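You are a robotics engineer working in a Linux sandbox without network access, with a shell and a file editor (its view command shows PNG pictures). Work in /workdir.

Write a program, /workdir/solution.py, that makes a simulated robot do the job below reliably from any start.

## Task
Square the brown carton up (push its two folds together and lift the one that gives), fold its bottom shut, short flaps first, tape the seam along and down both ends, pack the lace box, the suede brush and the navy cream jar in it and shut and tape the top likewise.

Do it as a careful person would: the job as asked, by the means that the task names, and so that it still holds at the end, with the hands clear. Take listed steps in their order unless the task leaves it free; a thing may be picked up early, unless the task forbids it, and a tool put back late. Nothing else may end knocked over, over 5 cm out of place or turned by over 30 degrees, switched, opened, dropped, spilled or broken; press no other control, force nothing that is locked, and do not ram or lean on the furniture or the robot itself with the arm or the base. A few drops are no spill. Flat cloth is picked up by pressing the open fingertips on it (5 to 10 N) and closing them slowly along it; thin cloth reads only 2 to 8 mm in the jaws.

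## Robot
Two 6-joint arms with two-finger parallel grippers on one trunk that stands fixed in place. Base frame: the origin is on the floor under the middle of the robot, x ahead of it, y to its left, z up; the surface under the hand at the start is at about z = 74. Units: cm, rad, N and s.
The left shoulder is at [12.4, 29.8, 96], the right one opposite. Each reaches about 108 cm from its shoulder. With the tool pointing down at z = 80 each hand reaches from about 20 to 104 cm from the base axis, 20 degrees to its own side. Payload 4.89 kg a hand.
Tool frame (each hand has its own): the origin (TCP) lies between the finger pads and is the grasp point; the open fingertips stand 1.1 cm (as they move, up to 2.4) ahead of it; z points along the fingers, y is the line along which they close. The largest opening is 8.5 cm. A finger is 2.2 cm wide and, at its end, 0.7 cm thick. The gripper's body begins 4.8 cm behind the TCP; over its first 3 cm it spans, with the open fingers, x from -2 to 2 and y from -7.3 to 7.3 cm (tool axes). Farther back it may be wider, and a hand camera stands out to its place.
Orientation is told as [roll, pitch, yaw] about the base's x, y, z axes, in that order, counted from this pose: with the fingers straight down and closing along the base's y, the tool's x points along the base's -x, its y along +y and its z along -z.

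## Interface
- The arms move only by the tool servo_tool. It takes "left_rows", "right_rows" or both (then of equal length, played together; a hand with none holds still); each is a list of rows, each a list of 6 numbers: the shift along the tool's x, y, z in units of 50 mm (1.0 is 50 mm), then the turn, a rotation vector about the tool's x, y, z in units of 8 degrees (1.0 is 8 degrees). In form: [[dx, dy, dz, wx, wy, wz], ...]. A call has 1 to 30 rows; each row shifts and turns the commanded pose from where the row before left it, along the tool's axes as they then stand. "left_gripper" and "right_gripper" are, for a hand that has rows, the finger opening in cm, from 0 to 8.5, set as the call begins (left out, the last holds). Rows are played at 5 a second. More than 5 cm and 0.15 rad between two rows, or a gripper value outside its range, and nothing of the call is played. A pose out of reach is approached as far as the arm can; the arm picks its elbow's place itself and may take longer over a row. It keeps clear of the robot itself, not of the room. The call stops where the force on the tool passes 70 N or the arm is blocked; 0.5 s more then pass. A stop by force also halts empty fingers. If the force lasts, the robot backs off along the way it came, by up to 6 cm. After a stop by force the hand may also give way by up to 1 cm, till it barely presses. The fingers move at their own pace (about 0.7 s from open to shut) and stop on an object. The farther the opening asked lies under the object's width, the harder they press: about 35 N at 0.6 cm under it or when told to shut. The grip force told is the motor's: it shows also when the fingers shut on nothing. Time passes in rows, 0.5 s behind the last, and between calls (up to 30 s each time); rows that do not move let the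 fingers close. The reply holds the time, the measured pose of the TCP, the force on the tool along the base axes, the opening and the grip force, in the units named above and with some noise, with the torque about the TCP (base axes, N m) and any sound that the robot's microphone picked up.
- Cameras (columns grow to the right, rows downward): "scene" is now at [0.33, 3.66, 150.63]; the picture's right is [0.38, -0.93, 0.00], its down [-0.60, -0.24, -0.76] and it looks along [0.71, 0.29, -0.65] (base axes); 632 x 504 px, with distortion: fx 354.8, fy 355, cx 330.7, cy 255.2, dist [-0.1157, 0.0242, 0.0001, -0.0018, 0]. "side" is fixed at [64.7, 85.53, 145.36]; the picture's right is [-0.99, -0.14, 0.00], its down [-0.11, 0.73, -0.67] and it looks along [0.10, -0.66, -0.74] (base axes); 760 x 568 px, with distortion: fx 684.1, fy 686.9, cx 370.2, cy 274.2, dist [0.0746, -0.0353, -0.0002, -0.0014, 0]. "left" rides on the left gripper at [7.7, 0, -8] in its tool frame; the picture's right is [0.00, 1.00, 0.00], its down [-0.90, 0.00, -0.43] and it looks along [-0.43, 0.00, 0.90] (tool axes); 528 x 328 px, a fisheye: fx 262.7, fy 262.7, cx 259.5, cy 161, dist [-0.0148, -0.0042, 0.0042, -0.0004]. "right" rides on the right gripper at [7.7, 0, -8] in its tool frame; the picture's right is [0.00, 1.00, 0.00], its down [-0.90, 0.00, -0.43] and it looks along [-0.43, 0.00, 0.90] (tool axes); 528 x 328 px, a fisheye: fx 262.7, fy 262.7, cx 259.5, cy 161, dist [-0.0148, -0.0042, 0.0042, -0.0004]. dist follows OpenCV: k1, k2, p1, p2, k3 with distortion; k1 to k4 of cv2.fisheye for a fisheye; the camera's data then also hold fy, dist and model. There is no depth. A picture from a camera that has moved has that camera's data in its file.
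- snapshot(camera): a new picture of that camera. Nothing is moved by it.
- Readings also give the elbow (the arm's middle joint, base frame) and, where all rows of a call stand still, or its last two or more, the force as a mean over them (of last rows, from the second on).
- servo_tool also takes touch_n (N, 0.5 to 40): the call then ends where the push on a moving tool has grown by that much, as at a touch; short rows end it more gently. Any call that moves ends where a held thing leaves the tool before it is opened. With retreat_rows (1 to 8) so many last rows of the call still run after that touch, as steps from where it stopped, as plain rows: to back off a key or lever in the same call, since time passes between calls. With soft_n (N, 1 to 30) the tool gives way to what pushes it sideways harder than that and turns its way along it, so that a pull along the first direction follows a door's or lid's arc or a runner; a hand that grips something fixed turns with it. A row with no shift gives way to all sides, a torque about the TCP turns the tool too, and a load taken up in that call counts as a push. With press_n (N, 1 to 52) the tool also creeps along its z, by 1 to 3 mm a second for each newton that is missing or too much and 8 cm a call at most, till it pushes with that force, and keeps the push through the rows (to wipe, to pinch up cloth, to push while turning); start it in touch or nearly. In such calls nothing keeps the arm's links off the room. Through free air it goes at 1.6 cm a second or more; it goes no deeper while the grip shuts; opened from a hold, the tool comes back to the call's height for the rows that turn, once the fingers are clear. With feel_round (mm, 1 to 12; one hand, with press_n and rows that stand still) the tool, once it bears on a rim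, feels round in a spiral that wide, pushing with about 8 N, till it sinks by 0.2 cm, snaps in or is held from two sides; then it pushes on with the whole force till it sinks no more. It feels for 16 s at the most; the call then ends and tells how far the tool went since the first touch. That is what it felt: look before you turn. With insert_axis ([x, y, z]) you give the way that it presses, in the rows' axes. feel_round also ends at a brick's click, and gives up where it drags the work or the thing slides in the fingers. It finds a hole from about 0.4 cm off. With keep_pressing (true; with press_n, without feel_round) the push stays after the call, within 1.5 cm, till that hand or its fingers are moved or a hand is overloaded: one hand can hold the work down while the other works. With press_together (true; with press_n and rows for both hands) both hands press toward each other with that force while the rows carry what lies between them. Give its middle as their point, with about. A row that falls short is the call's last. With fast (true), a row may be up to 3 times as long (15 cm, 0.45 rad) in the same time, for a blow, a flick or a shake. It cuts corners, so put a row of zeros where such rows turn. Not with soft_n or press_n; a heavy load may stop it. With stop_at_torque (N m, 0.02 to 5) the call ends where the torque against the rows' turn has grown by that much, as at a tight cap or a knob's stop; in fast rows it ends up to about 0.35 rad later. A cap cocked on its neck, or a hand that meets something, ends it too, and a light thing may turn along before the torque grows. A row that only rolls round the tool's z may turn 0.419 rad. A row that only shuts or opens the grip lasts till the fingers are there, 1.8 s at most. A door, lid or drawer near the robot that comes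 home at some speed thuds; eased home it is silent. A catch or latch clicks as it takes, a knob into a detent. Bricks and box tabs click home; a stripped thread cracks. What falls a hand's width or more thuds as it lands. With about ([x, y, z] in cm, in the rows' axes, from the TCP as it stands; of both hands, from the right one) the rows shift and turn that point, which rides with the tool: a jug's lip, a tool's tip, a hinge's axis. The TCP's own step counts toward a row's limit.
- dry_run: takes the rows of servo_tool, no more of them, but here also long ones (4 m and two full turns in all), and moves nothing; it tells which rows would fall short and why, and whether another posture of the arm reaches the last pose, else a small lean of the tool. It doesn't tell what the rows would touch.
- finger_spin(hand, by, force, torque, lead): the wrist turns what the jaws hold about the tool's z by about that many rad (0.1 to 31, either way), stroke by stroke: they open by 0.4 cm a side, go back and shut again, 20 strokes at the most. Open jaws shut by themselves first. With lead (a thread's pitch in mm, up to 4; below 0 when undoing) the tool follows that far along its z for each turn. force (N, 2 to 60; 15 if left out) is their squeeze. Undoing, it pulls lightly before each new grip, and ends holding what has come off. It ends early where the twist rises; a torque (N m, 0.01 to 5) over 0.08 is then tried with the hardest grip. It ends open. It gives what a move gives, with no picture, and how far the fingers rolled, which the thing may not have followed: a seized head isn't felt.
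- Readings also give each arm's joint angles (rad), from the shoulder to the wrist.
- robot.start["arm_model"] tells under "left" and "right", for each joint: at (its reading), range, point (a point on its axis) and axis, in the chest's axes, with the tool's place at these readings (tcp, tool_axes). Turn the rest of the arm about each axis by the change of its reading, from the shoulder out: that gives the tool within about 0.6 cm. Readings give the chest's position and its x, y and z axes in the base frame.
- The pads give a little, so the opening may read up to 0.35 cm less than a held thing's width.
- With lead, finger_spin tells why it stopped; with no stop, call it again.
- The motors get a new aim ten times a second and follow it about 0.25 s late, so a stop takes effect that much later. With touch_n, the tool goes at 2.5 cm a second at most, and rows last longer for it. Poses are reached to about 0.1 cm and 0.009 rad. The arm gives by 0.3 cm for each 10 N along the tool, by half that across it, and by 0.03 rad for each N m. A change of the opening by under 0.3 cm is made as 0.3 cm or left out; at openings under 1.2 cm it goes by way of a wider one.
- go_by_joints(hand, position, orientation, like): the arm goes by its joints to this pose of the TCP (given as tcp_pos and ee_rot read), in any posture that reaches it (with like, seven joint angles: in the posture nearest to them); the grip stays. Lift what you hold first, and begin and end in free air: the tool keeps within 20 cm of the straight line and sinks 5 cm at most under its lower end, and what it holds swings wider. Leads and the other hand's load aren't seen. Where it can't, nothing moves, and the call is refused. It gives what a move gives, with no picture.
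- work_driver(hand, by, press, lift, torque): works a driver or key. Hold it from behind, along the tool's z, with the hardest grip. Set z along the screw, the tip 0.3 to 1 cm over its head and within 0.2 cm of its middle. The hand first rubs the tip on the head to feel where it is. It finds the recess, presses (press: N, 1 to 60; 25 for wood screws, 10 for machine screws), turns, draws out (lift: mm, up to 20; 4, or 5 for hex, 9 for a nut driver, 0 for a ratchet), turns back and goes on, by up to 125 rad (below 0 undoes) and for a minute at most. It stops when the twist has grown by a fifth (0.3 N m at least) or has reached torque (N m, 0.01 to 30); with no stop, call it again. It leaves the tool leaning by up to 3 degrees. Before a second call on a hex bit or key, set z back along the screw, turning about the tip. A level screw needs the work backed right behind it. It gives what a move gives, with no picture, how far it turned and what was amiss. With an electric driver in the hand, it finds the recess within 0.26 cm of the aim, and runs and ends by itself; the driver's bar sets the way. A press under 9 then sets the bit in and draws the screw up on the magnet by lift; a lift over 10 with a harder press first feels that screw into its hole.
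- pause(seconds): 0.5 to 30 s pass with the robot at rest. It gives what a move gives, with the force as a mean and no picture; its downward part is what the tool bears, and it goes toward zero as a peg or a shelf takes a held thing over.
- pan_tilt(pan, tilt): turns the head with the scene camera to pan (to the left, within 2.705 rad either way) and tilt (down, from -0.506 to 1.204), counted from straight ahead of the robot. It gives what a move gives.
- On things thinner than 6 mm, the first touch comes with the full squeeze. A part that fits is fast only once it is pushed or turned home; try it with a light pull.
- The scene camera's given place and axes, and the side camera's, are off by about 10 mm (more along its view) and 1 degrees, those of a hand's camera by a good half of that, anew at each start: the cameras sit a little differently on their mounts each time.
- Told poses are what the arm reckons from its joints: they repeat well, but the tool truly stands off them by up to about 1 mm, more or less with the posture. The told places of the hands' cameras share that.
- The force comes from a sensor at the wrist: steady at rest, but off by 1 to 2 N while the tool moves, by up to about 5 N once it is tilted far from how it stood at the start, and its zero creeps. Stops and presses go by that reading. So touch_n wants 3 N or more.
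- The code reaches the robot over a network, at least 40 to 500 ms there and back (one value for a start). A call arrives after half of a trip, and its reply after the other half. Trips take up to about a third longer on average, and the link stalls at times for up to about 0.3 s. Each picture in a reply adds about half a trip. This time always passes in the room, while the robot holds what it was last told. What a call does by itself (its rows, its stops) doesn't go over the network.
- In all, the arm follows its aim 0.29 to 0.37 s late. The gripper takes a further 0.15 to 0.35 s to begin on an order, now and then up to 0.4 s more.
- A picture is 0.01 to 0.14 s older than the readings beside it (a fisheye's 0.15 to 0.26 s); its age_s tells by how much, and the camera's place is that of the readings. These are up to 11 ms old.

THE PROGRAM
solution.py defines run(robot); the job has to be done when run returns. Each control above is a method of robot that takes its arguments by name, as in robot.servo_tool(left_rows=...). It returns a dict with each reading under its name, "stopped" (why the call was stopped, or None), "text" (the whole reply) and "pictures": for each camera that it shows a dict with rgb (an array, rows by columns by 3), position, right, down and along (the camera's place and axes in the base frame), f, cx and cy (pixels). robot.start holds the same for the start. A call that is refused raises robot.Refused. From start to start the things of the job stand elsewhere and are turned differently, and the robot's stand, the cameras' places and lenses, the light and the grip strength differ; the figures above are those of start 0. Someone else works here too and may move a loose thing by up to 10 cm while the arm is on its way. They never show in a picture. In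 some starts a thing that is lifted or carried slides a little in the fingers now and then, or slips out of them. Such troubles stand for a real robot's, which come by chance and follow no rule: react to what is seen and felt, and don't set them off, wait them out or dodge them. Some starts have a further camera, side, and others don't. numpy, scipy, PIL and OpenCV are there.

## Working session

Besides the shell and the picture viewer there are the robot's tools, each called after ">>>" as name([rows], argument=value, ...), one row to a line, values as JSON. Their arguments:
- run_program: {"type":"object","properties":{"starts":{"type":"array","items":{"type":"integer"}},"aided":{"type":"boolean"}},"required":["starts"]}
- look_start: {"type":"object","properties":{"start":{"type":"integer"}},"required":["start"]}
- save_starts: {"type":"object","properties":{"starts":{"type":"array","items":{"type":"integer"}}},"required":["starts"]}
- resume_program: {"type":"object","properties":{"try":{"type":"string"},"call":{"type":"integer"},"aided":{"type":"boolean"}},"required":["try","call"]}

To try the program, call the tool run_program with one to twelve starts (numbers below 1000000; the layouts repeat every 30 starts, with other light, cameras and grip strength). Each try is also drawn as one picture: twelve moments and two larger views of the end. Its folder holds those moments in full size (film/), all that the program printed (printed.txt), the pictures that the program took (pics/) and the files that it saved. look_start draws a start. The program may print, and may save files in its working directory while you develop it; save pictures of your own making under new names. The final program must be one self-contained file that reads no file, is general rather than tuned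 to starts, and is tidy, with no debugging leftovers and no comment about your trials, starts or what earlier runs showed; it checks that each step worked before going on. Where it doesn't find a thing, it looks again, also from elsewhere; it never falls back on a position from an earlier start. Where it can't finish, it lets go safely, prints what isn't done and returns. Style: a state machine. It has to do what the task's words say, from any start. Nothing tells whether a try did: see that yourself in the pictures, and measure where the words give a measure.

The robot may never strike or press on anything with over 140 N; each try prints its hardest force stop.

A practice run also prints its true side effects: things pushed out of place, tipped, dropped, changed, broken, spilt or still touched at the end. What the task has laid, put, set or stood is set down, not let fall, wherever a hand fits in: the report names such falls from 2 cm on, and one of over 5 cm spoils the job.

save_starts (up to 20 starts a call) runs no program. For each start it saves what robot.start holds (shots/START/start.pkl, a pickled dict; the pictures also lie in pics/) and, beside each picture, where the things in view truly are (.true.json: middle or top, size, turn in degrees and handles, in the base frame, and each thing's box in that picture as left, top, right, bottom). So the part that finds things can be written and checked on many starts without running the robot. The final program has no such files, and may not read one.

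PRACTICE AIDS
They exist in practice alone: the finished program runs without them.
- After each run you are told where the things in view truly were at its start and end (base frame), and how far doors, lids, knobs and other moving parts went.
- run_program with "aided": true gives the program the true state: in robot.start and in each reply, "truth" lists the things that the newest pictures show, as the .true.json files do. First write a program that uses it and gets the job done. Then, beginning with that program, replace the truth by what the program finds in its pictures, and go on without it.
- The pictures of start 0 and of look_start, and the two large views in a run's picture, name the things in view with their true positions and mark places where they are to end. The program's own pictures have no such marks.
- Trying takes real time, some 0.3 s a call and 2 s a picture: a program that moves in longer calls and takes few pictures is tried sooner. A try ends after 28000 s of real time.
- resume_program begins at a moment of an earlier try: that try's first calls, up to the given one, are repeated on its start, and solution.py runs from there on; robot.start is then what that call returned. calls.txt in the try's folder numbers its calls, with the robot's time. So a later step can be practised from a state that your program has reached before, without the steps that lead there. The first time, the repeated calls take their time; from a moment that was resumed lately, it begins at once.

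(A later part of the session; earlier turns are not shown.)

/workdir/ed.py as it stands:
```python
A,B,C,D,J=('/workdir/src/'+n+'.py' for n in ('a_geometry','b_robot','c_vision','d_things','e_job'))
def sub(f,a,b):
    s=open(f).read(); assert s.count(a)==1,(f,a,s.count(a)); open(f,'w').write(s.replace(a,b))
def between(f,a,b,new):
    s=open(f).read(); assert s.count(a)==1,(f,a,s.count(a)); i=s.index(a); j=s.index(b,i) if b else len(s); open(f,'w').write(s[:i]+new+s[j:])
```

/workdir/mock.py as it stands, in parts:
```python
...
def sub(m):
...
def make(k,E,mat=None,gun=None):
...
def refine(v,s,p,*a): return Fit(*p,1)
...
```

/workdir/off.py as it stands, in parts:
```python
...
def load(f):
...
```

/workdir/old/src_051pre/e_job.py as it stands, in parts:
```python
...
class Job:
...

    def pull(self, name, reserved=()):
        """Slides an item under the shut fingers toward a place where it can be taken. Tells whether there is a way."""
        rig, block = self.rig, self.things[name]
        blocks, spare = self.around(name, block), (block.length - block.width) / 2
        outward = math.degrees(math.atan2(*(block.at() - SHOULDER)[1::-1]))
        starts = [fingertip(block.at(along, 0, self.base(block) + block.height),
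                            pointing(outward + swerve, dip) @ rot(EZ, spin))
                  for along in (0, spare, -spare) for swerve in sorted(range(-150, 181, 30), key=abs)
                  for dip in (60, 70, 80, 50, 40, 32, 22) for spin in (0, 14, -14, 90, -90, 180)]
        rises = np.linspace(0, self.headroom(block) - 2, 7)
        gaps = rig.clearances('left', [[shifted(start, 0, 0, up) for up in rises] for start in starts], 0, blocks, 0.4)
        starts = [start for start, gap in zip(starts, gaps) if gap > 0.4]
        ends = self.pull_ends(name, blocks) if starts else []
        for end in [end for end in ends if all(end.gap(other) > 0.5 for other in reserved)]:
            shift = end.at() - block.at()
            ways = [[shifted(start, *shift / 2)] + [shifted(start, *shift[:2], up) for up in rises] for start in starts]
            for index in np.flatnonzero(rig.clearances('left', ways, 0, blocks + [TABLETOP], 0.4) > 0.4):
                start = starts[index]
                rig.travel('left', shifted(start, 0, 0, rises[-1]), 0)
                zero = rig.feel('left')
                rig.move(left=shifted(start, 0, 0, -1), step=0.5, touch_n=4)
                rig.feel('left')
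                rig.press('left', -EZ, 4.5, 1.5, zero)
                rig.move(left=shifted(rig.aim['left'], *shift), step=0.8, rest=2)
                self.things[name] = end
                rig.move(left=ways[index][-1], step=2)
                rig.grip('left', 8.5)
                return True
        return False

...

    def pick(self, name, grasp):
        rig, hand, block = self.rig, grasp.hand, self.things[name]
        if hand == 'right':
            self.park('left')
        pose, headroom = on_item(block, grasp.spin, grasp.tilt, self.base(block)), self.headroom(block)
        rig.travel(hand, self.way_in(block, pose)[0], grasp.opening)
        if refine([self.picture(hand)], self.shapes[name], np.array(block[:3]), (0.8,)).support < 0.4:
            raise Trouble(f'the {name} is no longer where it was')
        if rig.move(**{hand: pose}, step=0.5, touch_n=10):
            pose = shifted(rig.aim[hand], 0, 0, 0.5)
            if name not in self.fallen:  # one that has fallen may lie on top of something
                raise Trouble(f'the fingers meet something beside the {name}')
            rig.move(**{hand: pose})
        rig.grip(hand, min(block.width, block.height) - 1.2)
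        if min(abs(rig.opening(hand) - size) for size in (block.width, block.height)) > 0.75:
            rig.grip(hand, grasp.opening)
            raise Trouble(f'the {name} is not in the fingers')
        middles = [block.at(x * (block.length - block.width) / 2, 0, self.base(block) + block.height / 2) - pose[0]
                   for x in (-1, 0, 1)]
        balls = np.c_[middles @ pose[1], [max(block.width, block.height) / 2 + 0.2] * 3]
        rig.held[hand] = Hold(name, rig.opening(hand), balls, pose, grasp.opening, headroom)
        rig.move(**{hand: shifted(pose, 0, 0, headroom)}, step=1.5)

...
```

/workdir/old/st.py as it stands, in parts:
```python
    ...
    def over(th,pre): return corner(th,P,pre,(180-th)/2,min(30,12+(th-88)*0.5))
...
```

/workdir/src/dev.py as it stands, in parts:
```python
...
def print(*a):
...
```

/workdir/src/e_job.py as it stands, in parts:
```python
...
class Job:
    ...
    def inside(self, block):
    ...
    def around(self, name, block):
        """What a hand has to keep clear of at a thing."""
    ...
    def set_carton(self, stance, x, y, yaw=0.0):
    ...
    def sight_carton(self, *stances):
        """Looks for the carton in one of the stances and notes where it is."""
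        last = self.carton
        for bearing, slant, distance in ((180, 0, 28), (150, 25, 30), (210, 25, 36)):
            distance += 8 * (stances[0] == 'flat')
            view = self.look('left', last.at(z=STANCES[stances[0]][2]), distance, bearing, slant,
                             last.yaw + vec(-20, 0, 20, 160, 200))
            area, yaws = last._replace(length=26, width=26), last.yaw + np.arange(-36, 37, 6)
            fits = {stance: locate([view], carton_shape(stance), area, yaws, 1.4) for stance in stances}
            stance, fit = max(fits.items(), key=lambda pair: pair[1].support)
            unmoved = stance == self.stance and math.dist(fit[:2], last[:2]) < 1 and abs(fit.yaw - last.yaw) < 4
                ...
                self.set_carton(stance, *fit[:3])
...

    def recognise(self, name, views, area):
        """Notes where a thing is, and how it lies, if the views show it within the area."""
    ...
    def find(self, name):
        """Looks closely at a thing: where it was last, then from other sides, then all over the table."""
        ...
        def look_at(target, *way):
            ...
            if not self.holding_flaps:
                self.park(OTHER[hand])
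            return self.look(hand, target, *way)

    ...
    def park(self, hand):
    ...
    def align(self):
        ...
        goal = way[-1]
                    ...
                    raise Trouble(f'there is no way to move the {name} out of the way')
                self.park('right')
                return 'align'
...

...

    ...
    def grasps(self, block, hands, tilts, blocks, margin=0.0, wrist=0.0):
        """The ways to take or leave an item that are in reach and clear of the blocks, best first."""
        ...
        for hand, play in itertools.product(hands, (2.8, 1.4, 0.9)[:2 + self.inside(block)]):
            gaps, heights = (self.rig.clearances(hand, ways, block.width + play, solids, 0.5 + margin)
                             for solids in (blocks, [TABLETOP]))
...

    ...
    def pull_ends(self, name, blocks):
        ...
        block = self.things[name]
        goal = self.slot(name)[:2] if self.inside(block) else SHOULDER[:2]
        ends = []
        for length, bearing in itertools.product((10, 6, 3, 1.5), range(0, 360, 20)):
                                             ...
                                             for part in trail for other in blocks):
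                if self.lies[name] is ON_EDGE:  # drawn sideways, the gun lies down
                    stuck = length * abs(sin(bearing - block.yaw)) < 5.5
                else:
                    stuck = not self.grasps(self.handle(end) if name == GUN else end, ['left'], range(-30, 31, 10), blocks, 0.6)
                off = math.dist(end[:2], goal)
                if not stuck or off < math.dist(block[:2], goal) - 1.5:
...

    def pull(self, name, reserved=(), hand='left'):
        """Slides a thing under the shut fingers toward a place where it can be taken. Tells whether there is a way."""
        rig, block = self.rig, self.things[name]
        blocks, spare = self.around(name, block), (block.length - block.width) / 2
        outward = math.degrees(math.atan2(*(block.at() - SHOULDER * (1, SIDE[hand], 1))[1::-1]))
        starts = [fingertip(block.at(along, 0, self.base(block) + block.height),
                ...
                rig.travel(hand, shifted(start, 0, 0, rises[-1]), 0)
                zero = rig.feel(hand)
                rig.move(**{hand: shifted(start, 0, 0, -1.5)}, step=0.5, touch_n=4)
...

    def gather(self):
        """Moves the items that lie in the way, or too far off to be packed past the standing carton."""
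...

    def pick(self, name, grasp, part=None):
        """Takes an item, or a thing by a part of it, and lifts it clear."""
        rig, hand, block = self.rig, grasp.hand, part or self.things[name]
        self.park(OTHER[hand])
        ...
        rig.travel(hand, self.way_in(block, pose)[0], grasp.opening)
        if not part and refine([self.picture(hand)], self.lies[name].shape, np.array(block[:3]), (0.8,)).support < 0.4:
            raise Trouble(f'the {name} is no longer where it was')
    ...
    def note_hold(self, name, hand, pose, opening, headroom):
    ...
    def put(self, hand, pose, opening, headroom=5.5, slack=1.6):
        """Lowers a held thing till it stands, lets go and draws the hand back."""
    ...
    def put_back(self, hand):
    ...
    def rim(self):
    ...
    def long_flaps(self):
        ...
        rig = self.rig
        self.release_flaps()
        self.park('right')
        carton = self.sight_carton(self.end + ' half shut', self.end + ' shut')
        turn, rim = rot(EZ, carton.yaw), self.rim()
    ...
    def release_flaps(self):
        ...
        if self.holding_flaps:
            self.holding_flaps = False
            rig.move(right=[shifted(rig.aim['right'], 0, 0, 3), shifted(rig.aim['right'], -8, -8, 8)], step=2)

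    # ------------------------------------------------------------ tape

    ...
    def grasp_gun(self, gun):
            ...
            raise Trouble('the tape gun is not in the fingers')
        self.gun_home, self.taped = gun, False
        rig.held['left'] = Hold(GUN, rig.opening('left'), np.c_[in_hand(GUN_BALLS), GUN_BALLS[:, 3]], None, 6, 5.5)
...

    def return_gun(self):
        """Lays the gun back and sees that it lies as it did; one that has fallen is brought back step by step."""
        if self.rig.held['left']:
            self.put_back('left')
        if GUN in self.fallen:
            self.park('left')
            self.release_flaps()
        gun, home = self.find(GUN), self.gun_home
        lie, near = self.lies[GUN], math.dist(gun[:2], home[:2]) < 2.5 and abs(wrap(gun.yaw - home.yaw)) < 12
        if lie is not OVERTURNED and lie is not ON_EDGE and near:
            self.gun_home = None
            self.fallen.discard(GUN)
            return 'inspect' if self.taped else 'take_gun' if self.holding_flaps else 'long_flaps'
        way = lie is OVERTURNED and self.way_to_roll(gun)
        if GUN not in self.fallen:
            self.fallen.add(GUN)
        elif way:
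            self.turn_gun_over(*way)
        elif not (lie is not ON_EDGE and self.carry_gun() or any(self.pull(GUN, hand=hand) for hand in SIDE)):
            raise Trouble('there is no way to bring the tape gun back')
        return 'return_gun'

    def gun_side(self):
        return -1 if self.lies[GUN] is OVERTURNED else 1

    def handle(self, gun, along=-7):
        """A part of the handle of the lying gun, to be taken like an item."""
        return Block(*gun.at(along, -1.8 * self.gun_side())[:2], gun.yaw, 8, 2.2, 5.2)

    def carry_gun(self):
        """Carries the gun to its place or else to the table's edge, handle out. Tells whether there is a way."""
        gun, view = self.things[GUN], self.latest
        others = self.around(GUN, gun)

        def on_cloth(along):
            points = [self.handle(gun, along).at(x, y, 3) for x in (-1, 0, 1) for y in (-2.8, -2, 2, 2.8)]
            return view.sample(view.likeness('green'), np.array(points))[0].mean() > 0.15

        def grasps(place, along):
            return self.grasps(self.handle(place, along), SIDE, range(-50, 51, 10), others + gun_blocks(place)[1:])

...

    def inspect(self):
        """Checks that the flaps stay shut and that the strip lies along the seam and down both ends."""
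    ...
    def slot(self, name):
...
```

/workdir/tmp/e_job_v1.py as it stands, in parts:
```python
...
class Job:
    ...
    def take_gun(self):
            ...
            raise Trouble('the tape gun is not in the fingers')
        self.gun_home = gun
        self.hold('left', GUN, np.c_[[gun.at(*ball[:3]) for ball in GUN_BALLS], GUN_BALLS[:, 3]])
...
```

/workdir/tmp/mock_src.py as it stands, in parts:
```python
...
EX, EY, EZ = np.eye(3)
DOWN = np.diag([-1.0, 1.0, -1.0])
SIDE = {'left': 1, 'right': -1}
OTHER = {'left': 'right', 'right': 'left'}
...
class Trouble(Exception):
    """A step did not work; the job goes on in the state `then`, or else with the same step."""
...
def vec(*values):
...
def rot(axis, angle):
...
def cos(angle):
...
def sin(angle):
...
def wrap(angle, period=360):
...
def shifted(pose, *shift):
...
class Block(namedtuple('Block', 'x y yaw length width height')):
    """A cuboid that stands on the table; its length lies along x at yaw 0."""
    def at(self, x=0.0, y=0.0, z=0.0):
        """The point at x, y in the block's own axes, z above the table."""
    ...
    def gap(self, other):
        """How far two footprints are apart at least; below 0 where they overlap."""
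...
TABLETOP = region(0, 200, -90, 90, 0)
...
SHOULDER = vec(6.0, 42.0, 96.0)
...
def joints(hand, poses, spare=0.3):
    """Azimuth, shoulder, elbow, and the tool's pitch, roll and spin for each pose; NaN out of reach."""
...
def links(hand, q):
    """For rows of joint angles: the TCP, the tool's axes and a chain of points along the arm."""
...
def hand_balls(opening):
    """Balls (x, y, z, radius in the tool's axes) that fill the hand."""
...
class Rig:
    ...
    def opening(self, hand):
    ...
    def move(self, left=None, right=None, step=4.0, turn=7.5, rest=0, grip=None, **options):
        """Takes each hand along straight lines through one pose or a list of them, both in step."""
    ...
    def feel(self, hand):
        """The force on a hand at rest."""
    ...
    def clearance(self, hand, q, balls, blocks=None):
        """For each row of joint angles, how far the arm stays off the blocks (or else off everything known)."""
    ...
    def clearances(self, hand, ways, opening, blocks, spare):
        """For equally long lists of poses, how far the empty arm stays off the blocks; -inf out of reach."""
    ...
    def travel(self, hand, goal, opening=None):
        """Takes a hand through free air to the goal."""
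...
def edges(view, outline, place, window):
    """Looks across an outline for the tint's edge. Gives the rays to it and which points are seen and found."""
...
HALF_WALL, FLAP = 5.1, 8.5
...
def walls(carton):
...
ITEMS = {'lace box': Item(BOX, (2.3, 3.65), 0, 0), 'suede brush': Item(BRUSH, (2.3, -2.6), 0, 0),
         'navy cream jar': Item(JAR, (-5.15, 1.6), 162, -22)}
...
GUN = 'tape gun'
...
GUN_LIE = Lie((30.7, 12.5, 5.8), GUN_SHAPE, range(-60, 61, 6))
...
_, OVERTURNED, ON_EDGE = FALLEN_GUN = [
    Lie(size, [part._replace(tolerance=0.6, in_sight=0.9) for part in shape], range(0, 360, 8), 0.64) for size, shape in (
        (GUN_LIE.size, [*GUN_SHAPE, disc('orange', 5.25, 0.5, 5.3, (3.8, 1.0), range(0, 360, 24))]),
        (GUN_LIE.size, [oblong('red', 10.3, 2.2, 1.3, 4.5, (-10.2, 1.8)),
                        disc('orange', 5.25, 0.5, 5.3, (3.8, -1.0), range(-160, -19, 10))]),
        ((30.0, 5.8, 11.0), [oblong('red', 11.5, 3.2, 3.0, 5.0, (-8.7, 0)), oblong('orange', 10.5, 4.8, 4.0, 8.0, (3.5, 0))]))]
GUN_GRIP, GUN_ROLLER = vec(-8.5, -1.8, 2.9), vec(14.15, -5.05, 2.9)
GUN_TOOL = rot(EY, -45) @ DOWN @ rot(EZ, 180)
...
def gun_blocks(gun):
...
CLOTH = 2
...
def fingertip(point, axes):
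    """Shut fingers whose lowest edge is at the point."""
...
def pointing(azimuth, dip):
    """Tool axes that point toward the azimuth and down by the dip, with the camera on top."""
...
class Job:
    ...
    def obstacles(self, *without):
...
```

```bash
cd /workdir; cat runs/055_start6/log.txt | cut -c1-200; grep -o "gun([^ ]*" runs/055_start6/trace.txt
```

```text
gun (69.2,1.2,77.1) -1
[Grasp(hand='left', spin=180, tilt=0, opening=5.0), Grasp(hand='left', spin=0, tilt=0, opening=5.0)]
    free (65.9,-5.3,85.0) F (0.0,-0.3,0.8) T (0.04,0.01,0.02) o 5.05 g 0.0
    grip (66.0,-5.2,78.0) F (-0.4,-0.5,0.6) T (-0.04,-0.10,0.00) o 2.2 g 28.7
    lift (65.9,-5.1,87.0) F (-0.1,-0.7,-4.2) T (-0.20,0.15,0.01) o 2.2 g 29.1
    hold (65.9,-5.2,87.1) F (0.5,-1.1,-1.4) T (0.32,0.17,-0.03) o 2.2 g 29.3
    hold (65.9,-5.1,87.0) F (0.3,-1.0,-0.9) T (0.38,0.12,-0.03) o 2.2 g 28.7
gun (69.0,0.4,78.1) -1
[Grasp(hand='left', spin=180, tilt=0, opening=5.0), Grasp(hand='left', spin=0, tilt=0, opening=5.0)]
    free (65.8,-6.1,84.7) F (0.2,-0.5,0.2) T (0.08,0.02,0.03) o 5.05 g 0.0
    grip (65.8,-6.1,77.7) F (-0.9,-0.5,0.0) T (-0.05,-0.04,0.04) o 2.2 g 28.6
    lift (65.9,-6.0,86.7) F (0.2,-0.4,-4.2) T (-0.26,0.20,0.02) o 2.2 g 29.0
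    hold (65.8,-6.1,86.7) F (-0.2,-0.8,-0.8) T (0.36,0.06,0.00) o 2.2 g 29.0
    hold (65.9,-6.1,86.6) F (-0.3,-1.0,-1.5) T (0.37,0.11,0.05) o 2.2 g 28.8
gun (69.0,0.5,78.9) -1
[Grasp(hand='left', spin=180, tilt=40, opening=5.0), Grasp(hand='left', spin=0, tilt=-40, opening=5.0)]
    free (64.9,-11.4,83.2) F (-0.8,-0.3,-0.1) T (0.10,-0.07,-0.02) o 5.05 g 0.1
    grip (65.7,-7.0,77.8) F (-1.3,-0.4,-0.4) T (0.14,-0.16,-0.06) o 2.2 g 28.7
    lift (65.8,-7.1,86.7) F (-1.1,-0.1,-4.9) T (-0.28,0.06,-0.08) o 2.2 g 29.0
    hold (65.8,-7.1,86.8) F (-0.6,-0.7,-5.2) T (-0.20,0.07,-0.05) o 2.2 g 29.3
    hold (65.7,-7.0,86.7) F (-1.7,-0.2,-4.8) T (-0.29,-0.03,-0.12) o 2.2 g 28.7
[200 t530] end bbf53 btf0 bw92 fbf52 ftf2 lbf89 ltf0 lw88 rbf89 rtf1 rw88
gun(69.1,0.7,76.8)76/177
gun(69.1,0.7,76.8)76/177
gun(69.1,0.7,76.8)76/177
gun(68.9,0.4,82.5)78/155
gun(68.9,0.4,82.5)78/155
gun(69.0,0.7,76.8)78/177
gun(69.0,0.6,82.2)78/156
gun(69.0,0.5,82.2)78/157
gun(69.0,0.7,76.8)78/177
gun(69.0,0.5,83.2)79/162
gun(68.9,0.5,83.2)79/162
```

```bash
cd /workdir; cp -r src old/src_053; cat > tmp/e2.py <<'E'
from ed import *
between(J,"    def return_gun(self):","    def inspect(self):",'''    def return_gun(self):
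        """Lays the gun back and sees that it lies as it did; one that has fallen is brought back step by step."""
        if self.rig.held['left']:
            self.put_back('left')
        if GUN in self.fallen:
            self.park('left')
            self.release_flaps()
        gun, home = self.find(GUN), self.gun_home
        lie, near = self.lies[GUN], math.dist(gun[:2], home[:2]) < 2.5 and abs(wrap(gun.yaw - home.yaw)) < 12
        if lie is not OVERTURNED and lie is not ON_EDGE and near:
            self.gun_home = None
            self.fallen.discard(GUN)
            return 'inspect' if self.taped else 'take_gun' if self.holding_flaps else 'long_flaps'
        if GUN not in self.fallen:
            self.fallen.add(GUN)
            return 'return_gun'
        for name in ITEMS if self.end == 'bottom' else ():  # the gun may have struck them
            self.recognise(name, [self.latest], self.things[name]._replace(length=24, width=24))
        moved = self.topple_gun() if lie is ON_EDGE else (not near and self.carry_gun()) or self.swing_gun()
        if not (moved or self.pull(GUN)):
            raise Trouble('there is no way to bring the tape gun back')
        return 'return_gun'

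    def gun_side(self):
        return -1 if self.lies[GUN] is OVERTURNED else 1

    def room_for_gun(self, gun):
        return gun.at(3)[0] > self.edge + 4 and all(part.gap(other) > 0.5 for part in gun_blocks(gun)
                                                    for other in self.around(GUN, gun))

    def clear_way(self, hand, way):
        return self.rig.clearances(hand, [way], 4.2, self.around(GUN, None) + [TABLETOP], 0.5)[0] > 0.2

    def take_handle(self, hand, pose):
        """Grips the handle of the fallen gun, which may rest on something."""
        rig = self.rig
        self.park(OTHER[hand])
        rig.travel(hand, shifted(pose, 0, 0, 8), 4.2)
        if rig.move(**{hand: pose}, step=0.5, touch_n=10):
            rig.move(**{hand: shifted(rig.aim[hand], 0, 0, 0.5)})
        rig.grip(hand, 0)
        if abs(rig.opening(hand) - 2.2) > 0.5:
            rig.grip(hand, 4.2)
            raise Trouble('the tape gun is not in the fingers')
        self.note_hold(GUN, hand, pose, 5, 10)

    def carry_gun(self):
        """Carries the gun to its place, or to where the left hand can take it over. Tells whether there is a way."""
        gun, side = self.things[GUN], self.gun_side()

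        def lift(place, spin):
            return [shifted(on_handle(place, side, spin), 0, 0, up) for up in (0, 5, 10)]

        spots = [gun._replace(x=self.edge + x, y=y, yaw=yaw) for yaw in (0, 30) for x in (4, 10) for y in range(6, -25, -3)]
        jobs = [('left', self.gun_home)] + [('right', spot) for spot in spots if math.dist(spot[:2], gun[:2]) > 4
                                            and self.room_for_gun(spot) and self.clear_way('left', lift(spot, 0))]
        for (hand, spot), spin in itertools.product(jobs, (0, 180)):
            if self.clear_way(hand, lift(gun, spin) + lift(spot, spin)):
                self.take_handle(hand, on_handle(gun, side, spin))
                self.rig.move(**{hand: lift(gun, spin)[-1]}, step=1.5)
                self.put(hand, on_handle(spot, side, spin), 5, 10, math.inf)
                self.things[GUN] = spot
                return True
        return False

    def swing_gun(self):
        """Raises the gun by the end of its handle till it hangs, turns it and lays it down right side up."""
        rig, gun, side = self.rig, self.things[GUN], self.gun_side()

        def arc(*hold):
            way = [on_handle(*hold, along=-12.5, angle=angle) for angle in range(0, 81, 10)]
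            return way + [shifted(way[-1], 0, 0, 3)]

        nose = gun.at(GUN_NOSE)
        spots = [gun._replace(x=nose[0] - back - GUN_NOSE * cos(yaw), y=nose[1] - GUN_NOSE * sin(yaw), yaw=yaw)
                 for yaw in sorted(range(-90, 91, 15), key=abs) for back in (0, 6, -6, 12)]
        spots = [spot for spot in filter(self.room_for_gun, spots) if side < 0 or abs(wrap(spot.yaw - gun.yaw)) > 30]
        for hand, spin, tilt in itertools.product(SIDE, (0, 180), (45, 30, 15, 0, -15, -30)[:5 + side]):
            up = arc(gun, side, spin, tilt)
            for spot in spots if self.clear_way(hand, up) else ():
                down = arc(spot, 1, spin + 90 * (1 - side), 45)[::-1]
                tops = joints(hand, [up[-1], down[0]], None)
                across = list(zip(*links(hand, np.linspace(*tops, 30))[:2]))
                if self.clear_way(hand, across + down):
                    self.take_handle(hand, up[0])
                    rig.move(**{hand: up + across + down[:-1]}, step=2)
                    rig.move(**{hand: shifted(down[-1], 0, 0, -0.3)}, step=0.5, touch_n=8)
                    rig.held[hand], self.things[GUN] = None, spot
                    rig.grip(hand, 5)
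                    rig.move(**{hand: shifted(down[-1], 0, 0, 8)}, step=2)
                    return True
        return False

    def topple_gun(self):
        """Pushes the gun over where it stands on its edge. Tells whether there is a way."""
        gun = self.things[GUN]
        for hand, side, dip, spin in itertools.product(SIDE, (1, -1), (80, 60, 40), (180, 90, -90)):
            axes = pointing(-20 * SIDE[hand], dip) @ rot(EZ, spin)
            way = [fingertip(gun.at(3.5, y * side, z), axes) for y, z in ((-6, 14), (-6, 8.5), (4, 8.5), (4, 14))]
            landing = Block(*gun.at(0, 8 * side)[:2], gun.yaw, *GUN_LIE.size)
            if landing.x > self.edge + 4 and landing.gap(self.carton) > 0 and self.clear_way(hand, way):
                self.park(OTHER[hand])
                self.rig.travel(hand, way[0], 0)
                self.rig.move(**{hand: way[1:]}, step=1)
                self.things[GUN] = landing
                return True
        return False

''')
sub(J,'''    def pick(self, name, grasp, part=None):
        """Takes an item, or a thing by a part of it, and lifts it clear."""
        rig, hand, block = self.rig, grasp.hand, part or self.things[name]''','''    def pick(self, name, grasp):
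        """Takes an item and lifts it clear."""
        rig, hand, block = self.rig, grasp.hand, self.things[name]''')
sub(J,"if not part and refine(","if refine(")
sub(J,'''        goal = self.slot(name)[:2] if self.inside(block) else SHOULDER[:2]
''','''        goal = (self.gun_home if name == GUN else self.slot(name) if self.inside(block) else SHOULDER)[:2]
''')
sub(J,'''                if self.lies[name] is ON_EDGE:  # drawn sideways, the gun lies down
                    stuck = length * abs(sin(bearing - block.yaw)) < 5.5
                else:
                    stuck = not self.grasps(self.handle(end) if name == GUN else end, ['left'], range(-30, 31, 10), blocks, 0.6)
''','''                stuck = name == GUN or not self.grasps(end, ['left'], range(-30, 31, 10), blocks, 0.6)
''')
sub(J,'''    def pull(self, name, reserved=(), hand='left'):
        """Slides a thing under the shut fingers toward a place where it can be taken. Tells whether there is a way."""
        rig, block = self.rig, self.things[name]
        blocks, spare = self.around(name, block), (block.length - block.width) / 2
        outward = math.degrees(math.atan2(*(block.at() - SHOULDER * (1, SIDE[hand], 1))[1::-1]))''','''    def pull(self, name, reserved=()):
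        """Slides a thing under the shut fingers toward a place where it can be taken. Tells whether there is a way."""
        rig, block = self.rig, self.things[name]
        blocks, spare = self.around(name, block), (block.length - block.width) / 2
        outward = math.degrees(math.atan2(block.y - SHOULDER[1], block.x - SHOULDER[0]))''')
s=open(J).read(); i=s.index("    def pull(self"); j=s.index("    def gather(self")
body=s[i:j].replace("rig.clearances(hand,","rig.clearances('left',").replace("self.park(OTHER[hand])","self.park('right')").replace("(hand, ","('left', ").replace("feel(hand)","feel('left')")
import re
body=re.sub(r"\*\*\{hand: (.*?)\}, step",r"left=\1, step",body)
open(J,'w').write(s[:i]+body+s[j:])
sub(J,'''            self.holding_flaps = False
            rig.move(right''','''            self.holding_flaps = False
            if not self.taped:  # the flaps spring up
                self.carton = self.carton._replace(height=self.rim() + FLAP)
            rig.move(right''')
sub(J,"self.gun_home, self.taped = gun, False","self.gun_home = gun")
sub(J,'''        self.release_flaps()
        self.park('right')
        carton = self.sight_carton(self.end + ' half shut', self.end + ' shut')''','''        self.taped = False
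        self.release_flaps()
        self.park('right')
        carton = self.sight_carton(self.end + ' half shut', self.end + ' shut')''')
sub(D,"GUN_GRIP, GUN_ROLLER = vec(-8.5, -1.8, 2.9), vec(14.15, -5.05, 2.9)","GUN_GRIP, GUN_ROLLER, GUN_NOSE = vec(-8.5, -1.8, 2.9), vec(14.15, -5.05, 2.9), 15.3")
s=open(D).read()
open(D,'w').write(s+'''

def on_handle(gun, side, spin, tilt=45, along=-8.5, angle=0):
    """The pose that holds the gun's handle, raised by the angle about the nose; side is -1 if it is overturned.

    The gun pivots between the fingers till its handle bears on the palm: at the usual tilt and place, at once.
    """
    grip = rot(EY, angle) @ vec(along - GUN_NOSE, 0, 2.9) + (GUN_NOSE, -1.8 * side, 0)
    return gun.at(*grip), rot(EZ, gun.yaw) @ rot(EY, -tilt) @ rot(EZ, spin) @ DOWN
''')
E
PYTHONPATH=. python3 tmp/e2.py; sed -n '/    def pull(self/,/    def gather/p' src/e_job.py; grep -n "self.around(\|def around" src/e_job.py | head -20
cat > tmp/mg.py <<'E'
import sys; sys.argv=['x']; __name__='m'
exec(open('/workdir/mock.py').read())
ES=pickle.load(open('/workdir/tmp/edges.pkl','rb'))
import itertools
C=((24,-16,72,0),(24,-16,72,1),(24.4,34.4,281,0),(37,51,268,1),(35,58,196,1),(17,-9,93,2),(27,30,-90,2),(20,60,-90,1),(10,-5,200,0),(16,-18,158,1),(24,-7,105,0),(18,-8,128,1),(10,1,77,1),(30,66,150,0))
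for k in map(int,os.environ['K'].split(',')):
  E,mat=ES[k]
  for x,y,yaw,side in [C[int(i,16)] for i in os.environ.get("CS","0123456789abcd")]:
    m,job=make(k,E,mat); job.set_carton('bottom half shut',*job.station)
    for n,p in zip(ITEMS,((25,10,90),(34,5,0),(7,-2,0))): job.things[n]=job.things[n]._replace(x=E+p[0],y=p[1],yaw=p[2])
    job.gun_home=job.things[GUN]; job.things[GUN]=Block(E+x,y,yaw,*FALLEN_GUN[side].size); job.lies[GUN]=FALLEN_GUN[side]
    job.fallen.add(GUN); seq=[]; t=time.time()
    for nm,lie in (('swing_gun',0),('topple_gun',1),('carry_gun',None),('pull',None)):
        def wr(*a,f=getattr(job,nm),nm=nm,lie=lie):
            r=f(*a)
            if r:
                seq.append(nm[:5])
                if lie is not None: job.lies[GUN]=FALLEN_GUN[lie]
            return r
        setattr(job,nm,wr)
    def th(h,p,f=job.take_handle): seq.append(h[0]); return f(h,p)
    job.take_handle=th
    try:
        for _ in range(9):
            if job.return_gun()!='return_gun': seq.append('OK'); break
            seq.append('(%.0f,%.0f,%.0f)'%job.things[GUN][:3])
    except Trouble as e: seq.append('TROUBLE '+str(e))
    W={}
    for key,v in m.warn.items():
        if not key[0].startswith(("tape gun","table","furn2")): W[key[0]]=min(v,W.get(key[0],9))
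    print(k,E,(x,y,yaw,side),' '.join(seq),'%.0fs'%(time.time()-t),W or '')
E
time K=0,7,8 python3 tmp/mg.py
```

```text
    def pull(self, name, reserved=()):
        """Slides a thing under the shut fingers toward a place where it can be taken. Tells whether there is a way."""
        rig, block = self.rig, self.things[name]
        blocks, spare = self.around(name, block), (block.length - block.width) / 2
        outward = math.degrees(math.atan2(block.y - SHOULDER[1], block.x - SHOULDER[0]))
        starts = [fingertip(block.at(along, 0, self.base(block) + block.height),
                            pointing(outward + swerve, dip) @ rot(EZ, spin))
                  for along in ((3,) if name == GUN else (0, spare, -spare))
                  for swerve in sorted(range(-150, 181, 30), key=abs)
                  for dip in (60, 70, 80, 50, 40, 32, 22) for spin in (0, 14, -14, 90, -90, 180)]
        rises = np.linspace(0, self.headroom(block) - 2, 7)
        gaps = rig.clearances('left', [[shifted(start, 0, 0, up) for up in rises] for start in starts], 0, blocks, 0.4)
        starts = [start for start, gap in zip(starts, gaps) if gap > 0.4]
        ends = self.pull_ends(name, blocks) if starts else []
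        for end in [end for end in ends if all(end.gap(other) > 0.5 for other in reserved)]:
            shift = end.at() - block.at()
            ways = [[shifted(start, *shift / 2)] + [shifted(start, *shift[:2], up) for up in rises] for start in starts]
            for index in np.flatnonzero(rig.clearances('left', ways, 0, blocks + [TABLETOP], 0.4) > 0.4):
                start = starts[index]
                self.park('right')
                rig.travel('left', shifted(start, 0, 0, rises[-1]), 0)
                zero = rig.feel('left')
                rig.move(left=shifted(start, 0, 0, -1.5), step=0.5, touch_n=4)
                rig.feel('left')
                rig.press('left', -EZ, 9 if name == GUN else 4.5, 1.5, zero)
                rig.move(left=shifted(rig.aim[hand], *shift), step=0.8, rest=2)
                self.things[name] = end
                rig.move(left=ways[index][-1], step=2)
                rig.grip('left', 8.5)
                return True
        return False

    def gather(self):
47:    def around(self, name, block):
268:        blocks = self.around(name, block) if self.inside(block) else blocks
283:        for grasp in self.grasps(block, SIDE, range(-55, 36, 5), self.around(name, block)):
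321:        blocks, spare = self.around(name, block), (block.length - block.width) / 2
723:                                                    for other in self.around(GUN, gun))
726:        return self.rig.clearances(hand, [way], 4.2, self.around(GUN, None) + [TABLETOP], 0.5)[0] > 0.2Traceback (most recent call last):
  File "/workdir/tmp/mg.py", line 25, in <module>
    if job.return_gun()!='return_gun': seq.append('OK'); break
       ~~~~~~~~~~~~~~^^
  File "/workdir/tmp/mock_src.py", line 1496, in return_gun
    if not (moved or self.pull(GUN)):
                     ~~~~~~~~~^^^^^
  File "/workdir/tmp/mg.py", line 15, in wr
    r=f(*a)
  File "/workdir/tmp/mock_src.py", line 1125, in pull
    rig.move(left=shifted(rig.aim[hand], *shift), step=0.8, rest=2)
                                  ^^^^
NameError: name 'hand' is not defined

real	0m2.409s
user	0m2.287s
sys	0m0.104s
```

```bash
cd /workdir; cat > tmp/e3.py <<'E'
from ed import *
sub(J,"rig.move(left=shifted(rig.aim[hand], *shift), step=0.8","rig.move(left=shifted(rig.aim['left'], *shift), step=0.8")
sub(J,'''    def around(self, name, block):
        """What a hand has to keep clear of at a thing."""
        if name == GUN:  # it may have fallen on the cloth
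            return [other for other in self.obstacles(GUN) if other is not self.furniture[CLOTH]]
        return self.obstacles('carton', name) + walls(self.carton) if self.inside(block) else self.obstacles(name)
''','''    def around(self, name):
        """What a hand has to keep clear of at a thing."""
        if name == GUN:  # it may have fallen on the cloth
            return [other for other in self.obstacles(GUN) if other is not self.furniture[CLOTH]]
        if self.inside(self.things[name]):
            return self.obstacles('carton', name) + walls(self.carton)
        return self.obstacles(name)
''')
s=open(J).read().replace("self.around(name, block)","self.around(name)").replace("self.around(GUN, gun)","self.around(GUN)").replace("self.around(GUN, None)","self.around(GUN)")
open(J,'w').write(s)
sub(J,'''        return gun.at(3)[0] > self.edge + 4 and all(part.gap(other) > 0.5 for part in gun_blocks(gun)
                                                    for other in self.around(GUN))''','''        free = all(part.gap(other) > 0.5 for part in gun_blocks(gun) for other in self.around(GUN))
        return free and gun.at(3)[0] > self.edge + 4''')
E
PYTHONPATH=. python3 tmp/e3.py; time K=0,7,8 python3 tmp/mg.py
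```

```text
0 58.7 (24, -16, 72, 0) pull (75,-10,72) TROUBLE there is no way to bring the tape gun back 3s {'carton left': -0.4}
0 58.7 (24, -16, 72, 1) pull (75,-10,72) r carry (63,-12,0) l TROUBLE the left hand finds no clear way to [74. 60. 87.] 6s {'carton left': -0.4}
0 58.7 (24.4, 34.4, 281, 0) pull (81,44,281) l carry (83,60,10) OK 9s 
0 58.7 (37, 51, 268, 1) pull (88,57,268) l swing (83,53,-45) l carry (83,60,10) OK 4s {'furn0 left': -8.2}
0 58.7 (35, 58, 196, 1) pull (84,58,196) l TROUBLE the left hand cannot reach [96. 60. 85.] 2s 
0 58.7 (17, -9, 93, 2) toppl (68,-9,93) r carry (63,-12,0) l TROUBLE the left hand finds no clear way to [74. 60. 87.] 7s {'navy cream jar right': -2.7}
0 58.7 (27, 30, -90, 2) pull (84,40,-90) pull (82,50,-90) pull (84,60,-90) toppl (92,60,-90) pull (83,63,-90) l swing (75,55,-30) l carry (83,60,10) OK 8s {'furn5 left': 2.7, 'furn0 left': -5.9}
0 58.7 (20, 60, -90, 1) pull (82,60,-90) l swing (77,56,-45) l carry (83,60,10) OK 5s {'furn4 left': 1.7, 'furn5 left': 0.4, 'furn0 left': -12.2}
0 58.7 (10, -5, 200, 0) TROUBLE there is no way to bring the tape gun back 1s 
0 58.7 (16, -18, 158, 1) pull (80,-16,158) r swing (61,-21,45) pull (69,-15,45) l TROUBLE the left hand finds no clear way to [ 64. -22.  85.] 7s 
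0 58.7 (24, -7, 105, 0) r carry (63,-12,0) l TROUBLE the left hand finds no clear way to [75. 56. 87.] 5s {'lace box right': -1.1}
0 58.7 (18, -8, 128, 1) r carry (63,-12,0) l TROUBLE the left hand finds no clear way to [74. 60. 87.] 4s {'navy cream jar right': -2.7}
0 58.7 (10, 1, 77, 1) pull (71,3,77) TROUBLE there is no way to bring the tape gun back 4s 
0 58.7 (30, 66, 150, 0) l swing (60,74,0) l carry (83,60,10) OK 3s {'furn5 left': -4.7, 'furn4 left': -5.7}
7 68.7 (24, -16, 72, 0) TROUBLE there is no way to bring the tape gun back 0s 
7 68.7 (24, -16, 72, 1) TROUBLE there is no way to bring the tape gun back 0s 
7 68.7 (24.4, 34.4, 281, 0) l carry (93,58,10) OK 4s 
7 68.7 (37, 51, 268, 1) pull (96,54,268) pull (92,58,268) TROUBLE there is no way to bring the tape gun back 5s 
7 68.7 (35, 58, 196, 1) pull (94,58,196) TROUBLE there is no way to bring the tape gun back 4s 
7 68.7 (17, -9, 93, 2) toppl (78,-9,93) r carry (73,-12,0) l TROUBLE the left hand finds no clear way to [84. 58. 87.] 8s {'navy cream jar right': -2.7}
7 68.7 (27, 30, -90, 2) pull (94,40,-90) pull (92,50,-90) toppl (100,50,-90) pull (93,56,-90) TROUBLE there is no way to bring the tape gun back 7s 
7 68.7 (20, 60, -90, 1) l swing (73,45,0) l carry (93,58,10) OK 2s {'furn5 left': 1.8, 'furn0 left': -1.9}
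7 68.7 (10, -5, 200, 0) TROUBLE there is no way to bring the tape gun back 1s 
7 68.7 (16, -18, 158, 1) pull (90,-16,158) TROUBLE there is no way to bring the tape gun back 2s 
7 68.7 (24, -7, 105, 0) TROUBLE there is no way to bring the tape gun back 1s 
7 68.7 (18, -8, 128, 1) TROUBLE there is no way to bring the tape gun back 1s 
7 68.7 (10, 1, 77, 1) TROUBLE there is no way to bring the tape gun back 1s 
7 68.7 (30, 66, 150, 0) pull (94,57,150) l swing (71,65,0) l carry (93,58,10) OK 3s {'furn5 left': -3.8, 'furn4 left': -1.8}
8 63.7 (24, -16, 72, 0) pull (80,-10,72) TROUBLE there is no way to bring the tape gun back 3s 
8 63.7 (24, -16, 72, 1) r swing (79,-9,30) l TROUBLE the left hand finds no clear way to [80. 55. 87.] 4s 
8 63.7 (24.4, 34.4, 281, 0) pull (86,44,281) l carry (88,58,10) OK 7s 
8 63.7 (37, 51, 268, 1) pull (91,54,268) pull (87,58,268) l swing (79,51,-30) l carry (88,58,10) OK 8s {'furn4 left': 2.9, 'furn5 left': 1.0, 'furn0 left': -6.0}
8 63.7 (35, 58, 196, 1) pull (89,58,196) TROUBLE there is no way to bring the tape gun back 3s 
8 63.7 (17, -9, 93, 2) toppl (73,-9,93) r carry (68,-12,0) l TROUBLE the left hand finds no clear way to [79. 58. 87.] 5s {'navy cream jar right': -2.7}
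8 63.7 (27, 30, -90, 2) pull (89,40,-90) pull (87,50,-90) toppl (95,50,-90) pull (90,58,-90) pull (87,58,-90) l swing (80,51,-30) l carry (88,58,10) OK 12s {'carton left': -0.3, 'furn4 left': 2.8, 'furn5 left': 0.9, 'furn0 left': -5.6}
8 63.7 (20, 60, -90, 1) l swing (76,52,-30) l carry (88,58,10) OK 2s {'furn5 left': 2.0, 'furn0 left': -1.2}
8 63.7 (10, -5, 200, 0) TROUBLE there is no way to bring the tape gun back 1s 
8 63.7 (16, -18, 158, 1) pull (85,-16,158) TROUBLE there is no way to bring the tape gun back 3s 
8 63.7 (24, -7, 105, 0) r carry (68,-12,0) l TROUBLE the left hand finds no clear way to [80. 55. 87.] 6s {'lace box right': -1.1}
8 63.7 (18, -8, 128, 1) pull (83,-2,128) TROUBLE there is no way to bring the tape gun back 6s 
8 63.7 (10, 1, 77, 1) TROUBLE there is no way to bring the tape gun back 1s 
8 63.7 (30, 66, 150, 0) pull (89,57,150) l swing (66,65,0) l carry (88,58,10) OK 3s {'furn5 left': -3.8, 'furn4 left': -1.8}
real	2m48.422s
user	2m45.910s
sys	0m2.668s
```

```bash
cd /workdir; cat > tmp/dbg2.py <<'E'
import sys; sys.argv=['x']; __name__='m'
exec(open('/workdir/mock.py').read())
ES=pickle.load(open('/workdir/tmp/edges.pkl','rb'))
for k,(x,y,yaw,side) in ((0,(24,-16,72,0)),(7,(24,-16,72,0)),(7,(24,-7,105,0)),(7,(18,-8,128,1)),(8,(10,1,77,1)),(8,(18,-8,128,1)),(7,(24,58,268,1)),(7,(25,58,196,1))):
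    E,mat=ES[k]
    m,job=make(k,E,mat); job.set_carton('bottom half shut',*job.station)
    for n,p in zip(ITEMS,((25,10,90),(34,5,0),(7,-2,0))): job.things[n]=job.things[n]._replace(x=E+p[0],y=p[1],yaw=p[2])
    gun=job.things[GUN]=Block(E+x,y,yaw,*FALLEN_GUN[side].size); job.lies[GUN]=FALLEN_GUN[side]
    names=['card','shoe','kit','wall','door','carton','box','brush','jar']
    print(k,E,mat,(x,y,yaw,side))
    for hand in SIDE:
        for spin in (0,180):
            way=[shifted(on_handle(gun,job.gun_side(),spin),0,0,u) for u in (0,5,10)]
            q=joints(hand,way,0.5)
            if np.isnan(q).any(): print('  ',hand,spin,'unreach',joints(hand,way,None)[0]); continue
            print('  ',hand,spin,{n:round(float(job.rig.clearance(hand,q,hand_balls(4.2),[b]).min()),1) for n,b in zip(names,job.around(GUN)) if job.rig.clearance(hand,q,hand_balls(4.2),[b]).min()<0.5})
    print('   spots',[(x,y,yaw) for yaw in (0,30) for x in (4,10) for y in range(6,-25,-3) if job.room_for_gun(s:=gun._replace(x=E+x,y=y,yaw=yaw)) and job.clear_way('left',[shifted(on_handle(s,1,0),0,0,u) for u in (0,5,10)])])
E
python3 tmp/dbg2.py
```

```text
0 58.7 1.0 (24, -16, 72, 0)
   left 0 unreach [-0.7  1.6  0.   0.4  0.7  2.1]
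   left 180 unreach [-0.7  1.6  0.   0.4  0.7 -1. ]
   right 0 {'kit': -3.4}
   right 180 {'kit': -3.0}
   spots [(4, -12, 0), (4, -15, 0), (4, -18, 0), (4, -21, 0), (4, -24, 0), (10, -12, 0), (10, -15, 0), (10, -18, 0), (10, -21, 0), (10, -24, 0), (4, -18, 30), (4, -21, 30), (4, -24, 30), (10, -12, 30), (10, -15, 30), (10, -18, 30)]
7 68.7 -4 (24, -16, 72, 0)
   left 0 unreach [-0.7  1.6  0.   0.3  0.7  2.1]
   left 180 unreach [-0.7  1.6  0.   0.3  0.7 -1.1]
   right 0 {'kit': -0.4}
   right 180 {'kit': -0.4}
   spots [(4, -12, 0), (4, -15, 0), (4, -18, 0), (4, -21, 0), (4, -24, 0), (10, -12, 0), (10, -15, 0), (10, -18, 0), (10, -21, 0), (10, -24, 0), (4, -18, 30), (4, -21, 30), (10, -12, 30), (10, -15, 30), (10, -18, 30)]
7 68.7 -4 (24, -7, 105, 0)
   left 0 unreach [-0.5  1.5  0.   0.6  0.5  2.5]
   left 180 unreach [-0.5  1.5  0.   0.6  0.5 -0.6]
   right 0 unreach [-0.   1.6  0.   0.3  0.7  2. ]
   right 180 unreach [-0.   1.6  0.   0.3  0.7 -1.2]
   spots [(4, -12, 0), (4, -15, 0), (4, -18, 0), (4, -21, 0), (4, -24, 0), (10, -12, 0), (10, -15, 0), (10, -18, 0), (10, -21, 0), (10, -24, 0), (4, -18, 30), (4, -21, 30), (10, -12, 30), (10, -15, 30), (10, -18, 30)]
7 68.7 -4 (18, -8, 128, 1)
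   left 0 unreach [-0.5  1.5  0.   0.7  0.3  2.9]
   left 180 unreach [-0.5  1.5  0.   0.7  0.3 -0.3]
   right 0 unreach [-0.   1.5  0.   0.6  0.6  2.4]
   right 180 unreach [-0.   1.5  0.   0.6  0.6 -0.7]
   spots [(4, -12, 0), (4, -15, 0), (4, -18, 0), (4, -21, 0), (4, -24, 0), (10, -12, 0), (10, -15, 0), (10, -18, 0), (10, -21, 0), (10, -24, 0), (4, -18, 30), (4, -21, 30), (10, -12, 30), (10, -15, 30), (10, -18, 30)]
8 63.7 -4.0 (10, 1, 77, 1)
   left 0 {'jar': -0.1}
   left 180 {'jar': -0.1}
   right 0 {'jar': -0.1}
   right 180 {'jar': -0.1}
   spots [(4, -12, 0), (4, -15, 0), (4, -18, 0), (4, -21, 0), (4, -24, 0), (10, -12, 0), (10, -15, 0), (10, -18, 0), (10, -21, 0), (10, -24, 0), (4, -18, 30), (4, -21, 30), (4, -24, 30), (10, -12, 30), (10, -15, 30), (10, -18, 30), (10, -21, 30)]
8 63.7 -4.0 (18, -8, 128, 1)
   left 0 unreach [-0.6  1.5  0.   0.8  0.2  2.9]
   left 180 unreach [-0.6  1.5  0.   0.8  0.2 -0.3]
   right 0 unreach [-0.   1.5  0.1  0.6  0.6  2.4]
   right 180 unreach [-0.   1.5  0.1  0.6  0.6 -0.7]
   spots [(4, -12, 0), (4, -15, 0), (4, -18, 0), (4, -21, 0), (4, -24, 0), (10, -12, 0), (10, -15, 0), (10, -18, 0), (10, -21, 0), (10, -24, 0), (4, -18, 30), (4, -21, 30), (4, -24, 30), (10, -12, 30), (10, -15, 30), (10, -18, 30), (10, -21, 30)]
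7 68.7 -4 (24, 58, 268, 1)
   left 0 unreach [ 0.6  1.5  0.   0.5 -0.6 -2.3]
   left 180 unreach [ 0.6  1.5  0.   0.5 -0.6  0.8]
   right 0 unreach [ 0.9  1.5  0.   0.7 -0.5 -2.6]
   right 180 unreach [ 0.9  1.5  0.   0.7 -0.5  0.5]
   spots [(4, -12, 0), (4, -15, 0), (4, -18, 0), (4, -21, 0), (4, -24, 0), (10, -12, 0), (10, -15, 0), (10, -18, 0), (10, -21, 0), (10, -24, 0), (4, -18, 30), (4, -21, 30), (10, -12, 30), (10, -15, 30), (10, -18, 30)]
7 68.7 -4 (25, 58, 196, 1)
   left 0 unreach [0.3 1.5 0.  0.8 0.  3.1]
   left 180 unreach [ 0.3  1.5  0.   0.8  0.  -0. ]
   right 0 unreach [0.7 1.5 0.  0.7 0.3 2.9]
   right 180 unreach [ 0.7  1.5  0.   0.7  0.3 -0.3]
   spots [(4, -12, 0), (4, -15, 0), (4, -18, 0), (4, -21, 0), (4, -24, 0), (10, -12, 0), (10, -15, 0), (10, -18, 0), (10, -21, 0), (10, -24, 0), (4, -18, 30), (4, -21, 30), (10, -12, 30), (10, -15, 30), (10, -18, 30)]
```

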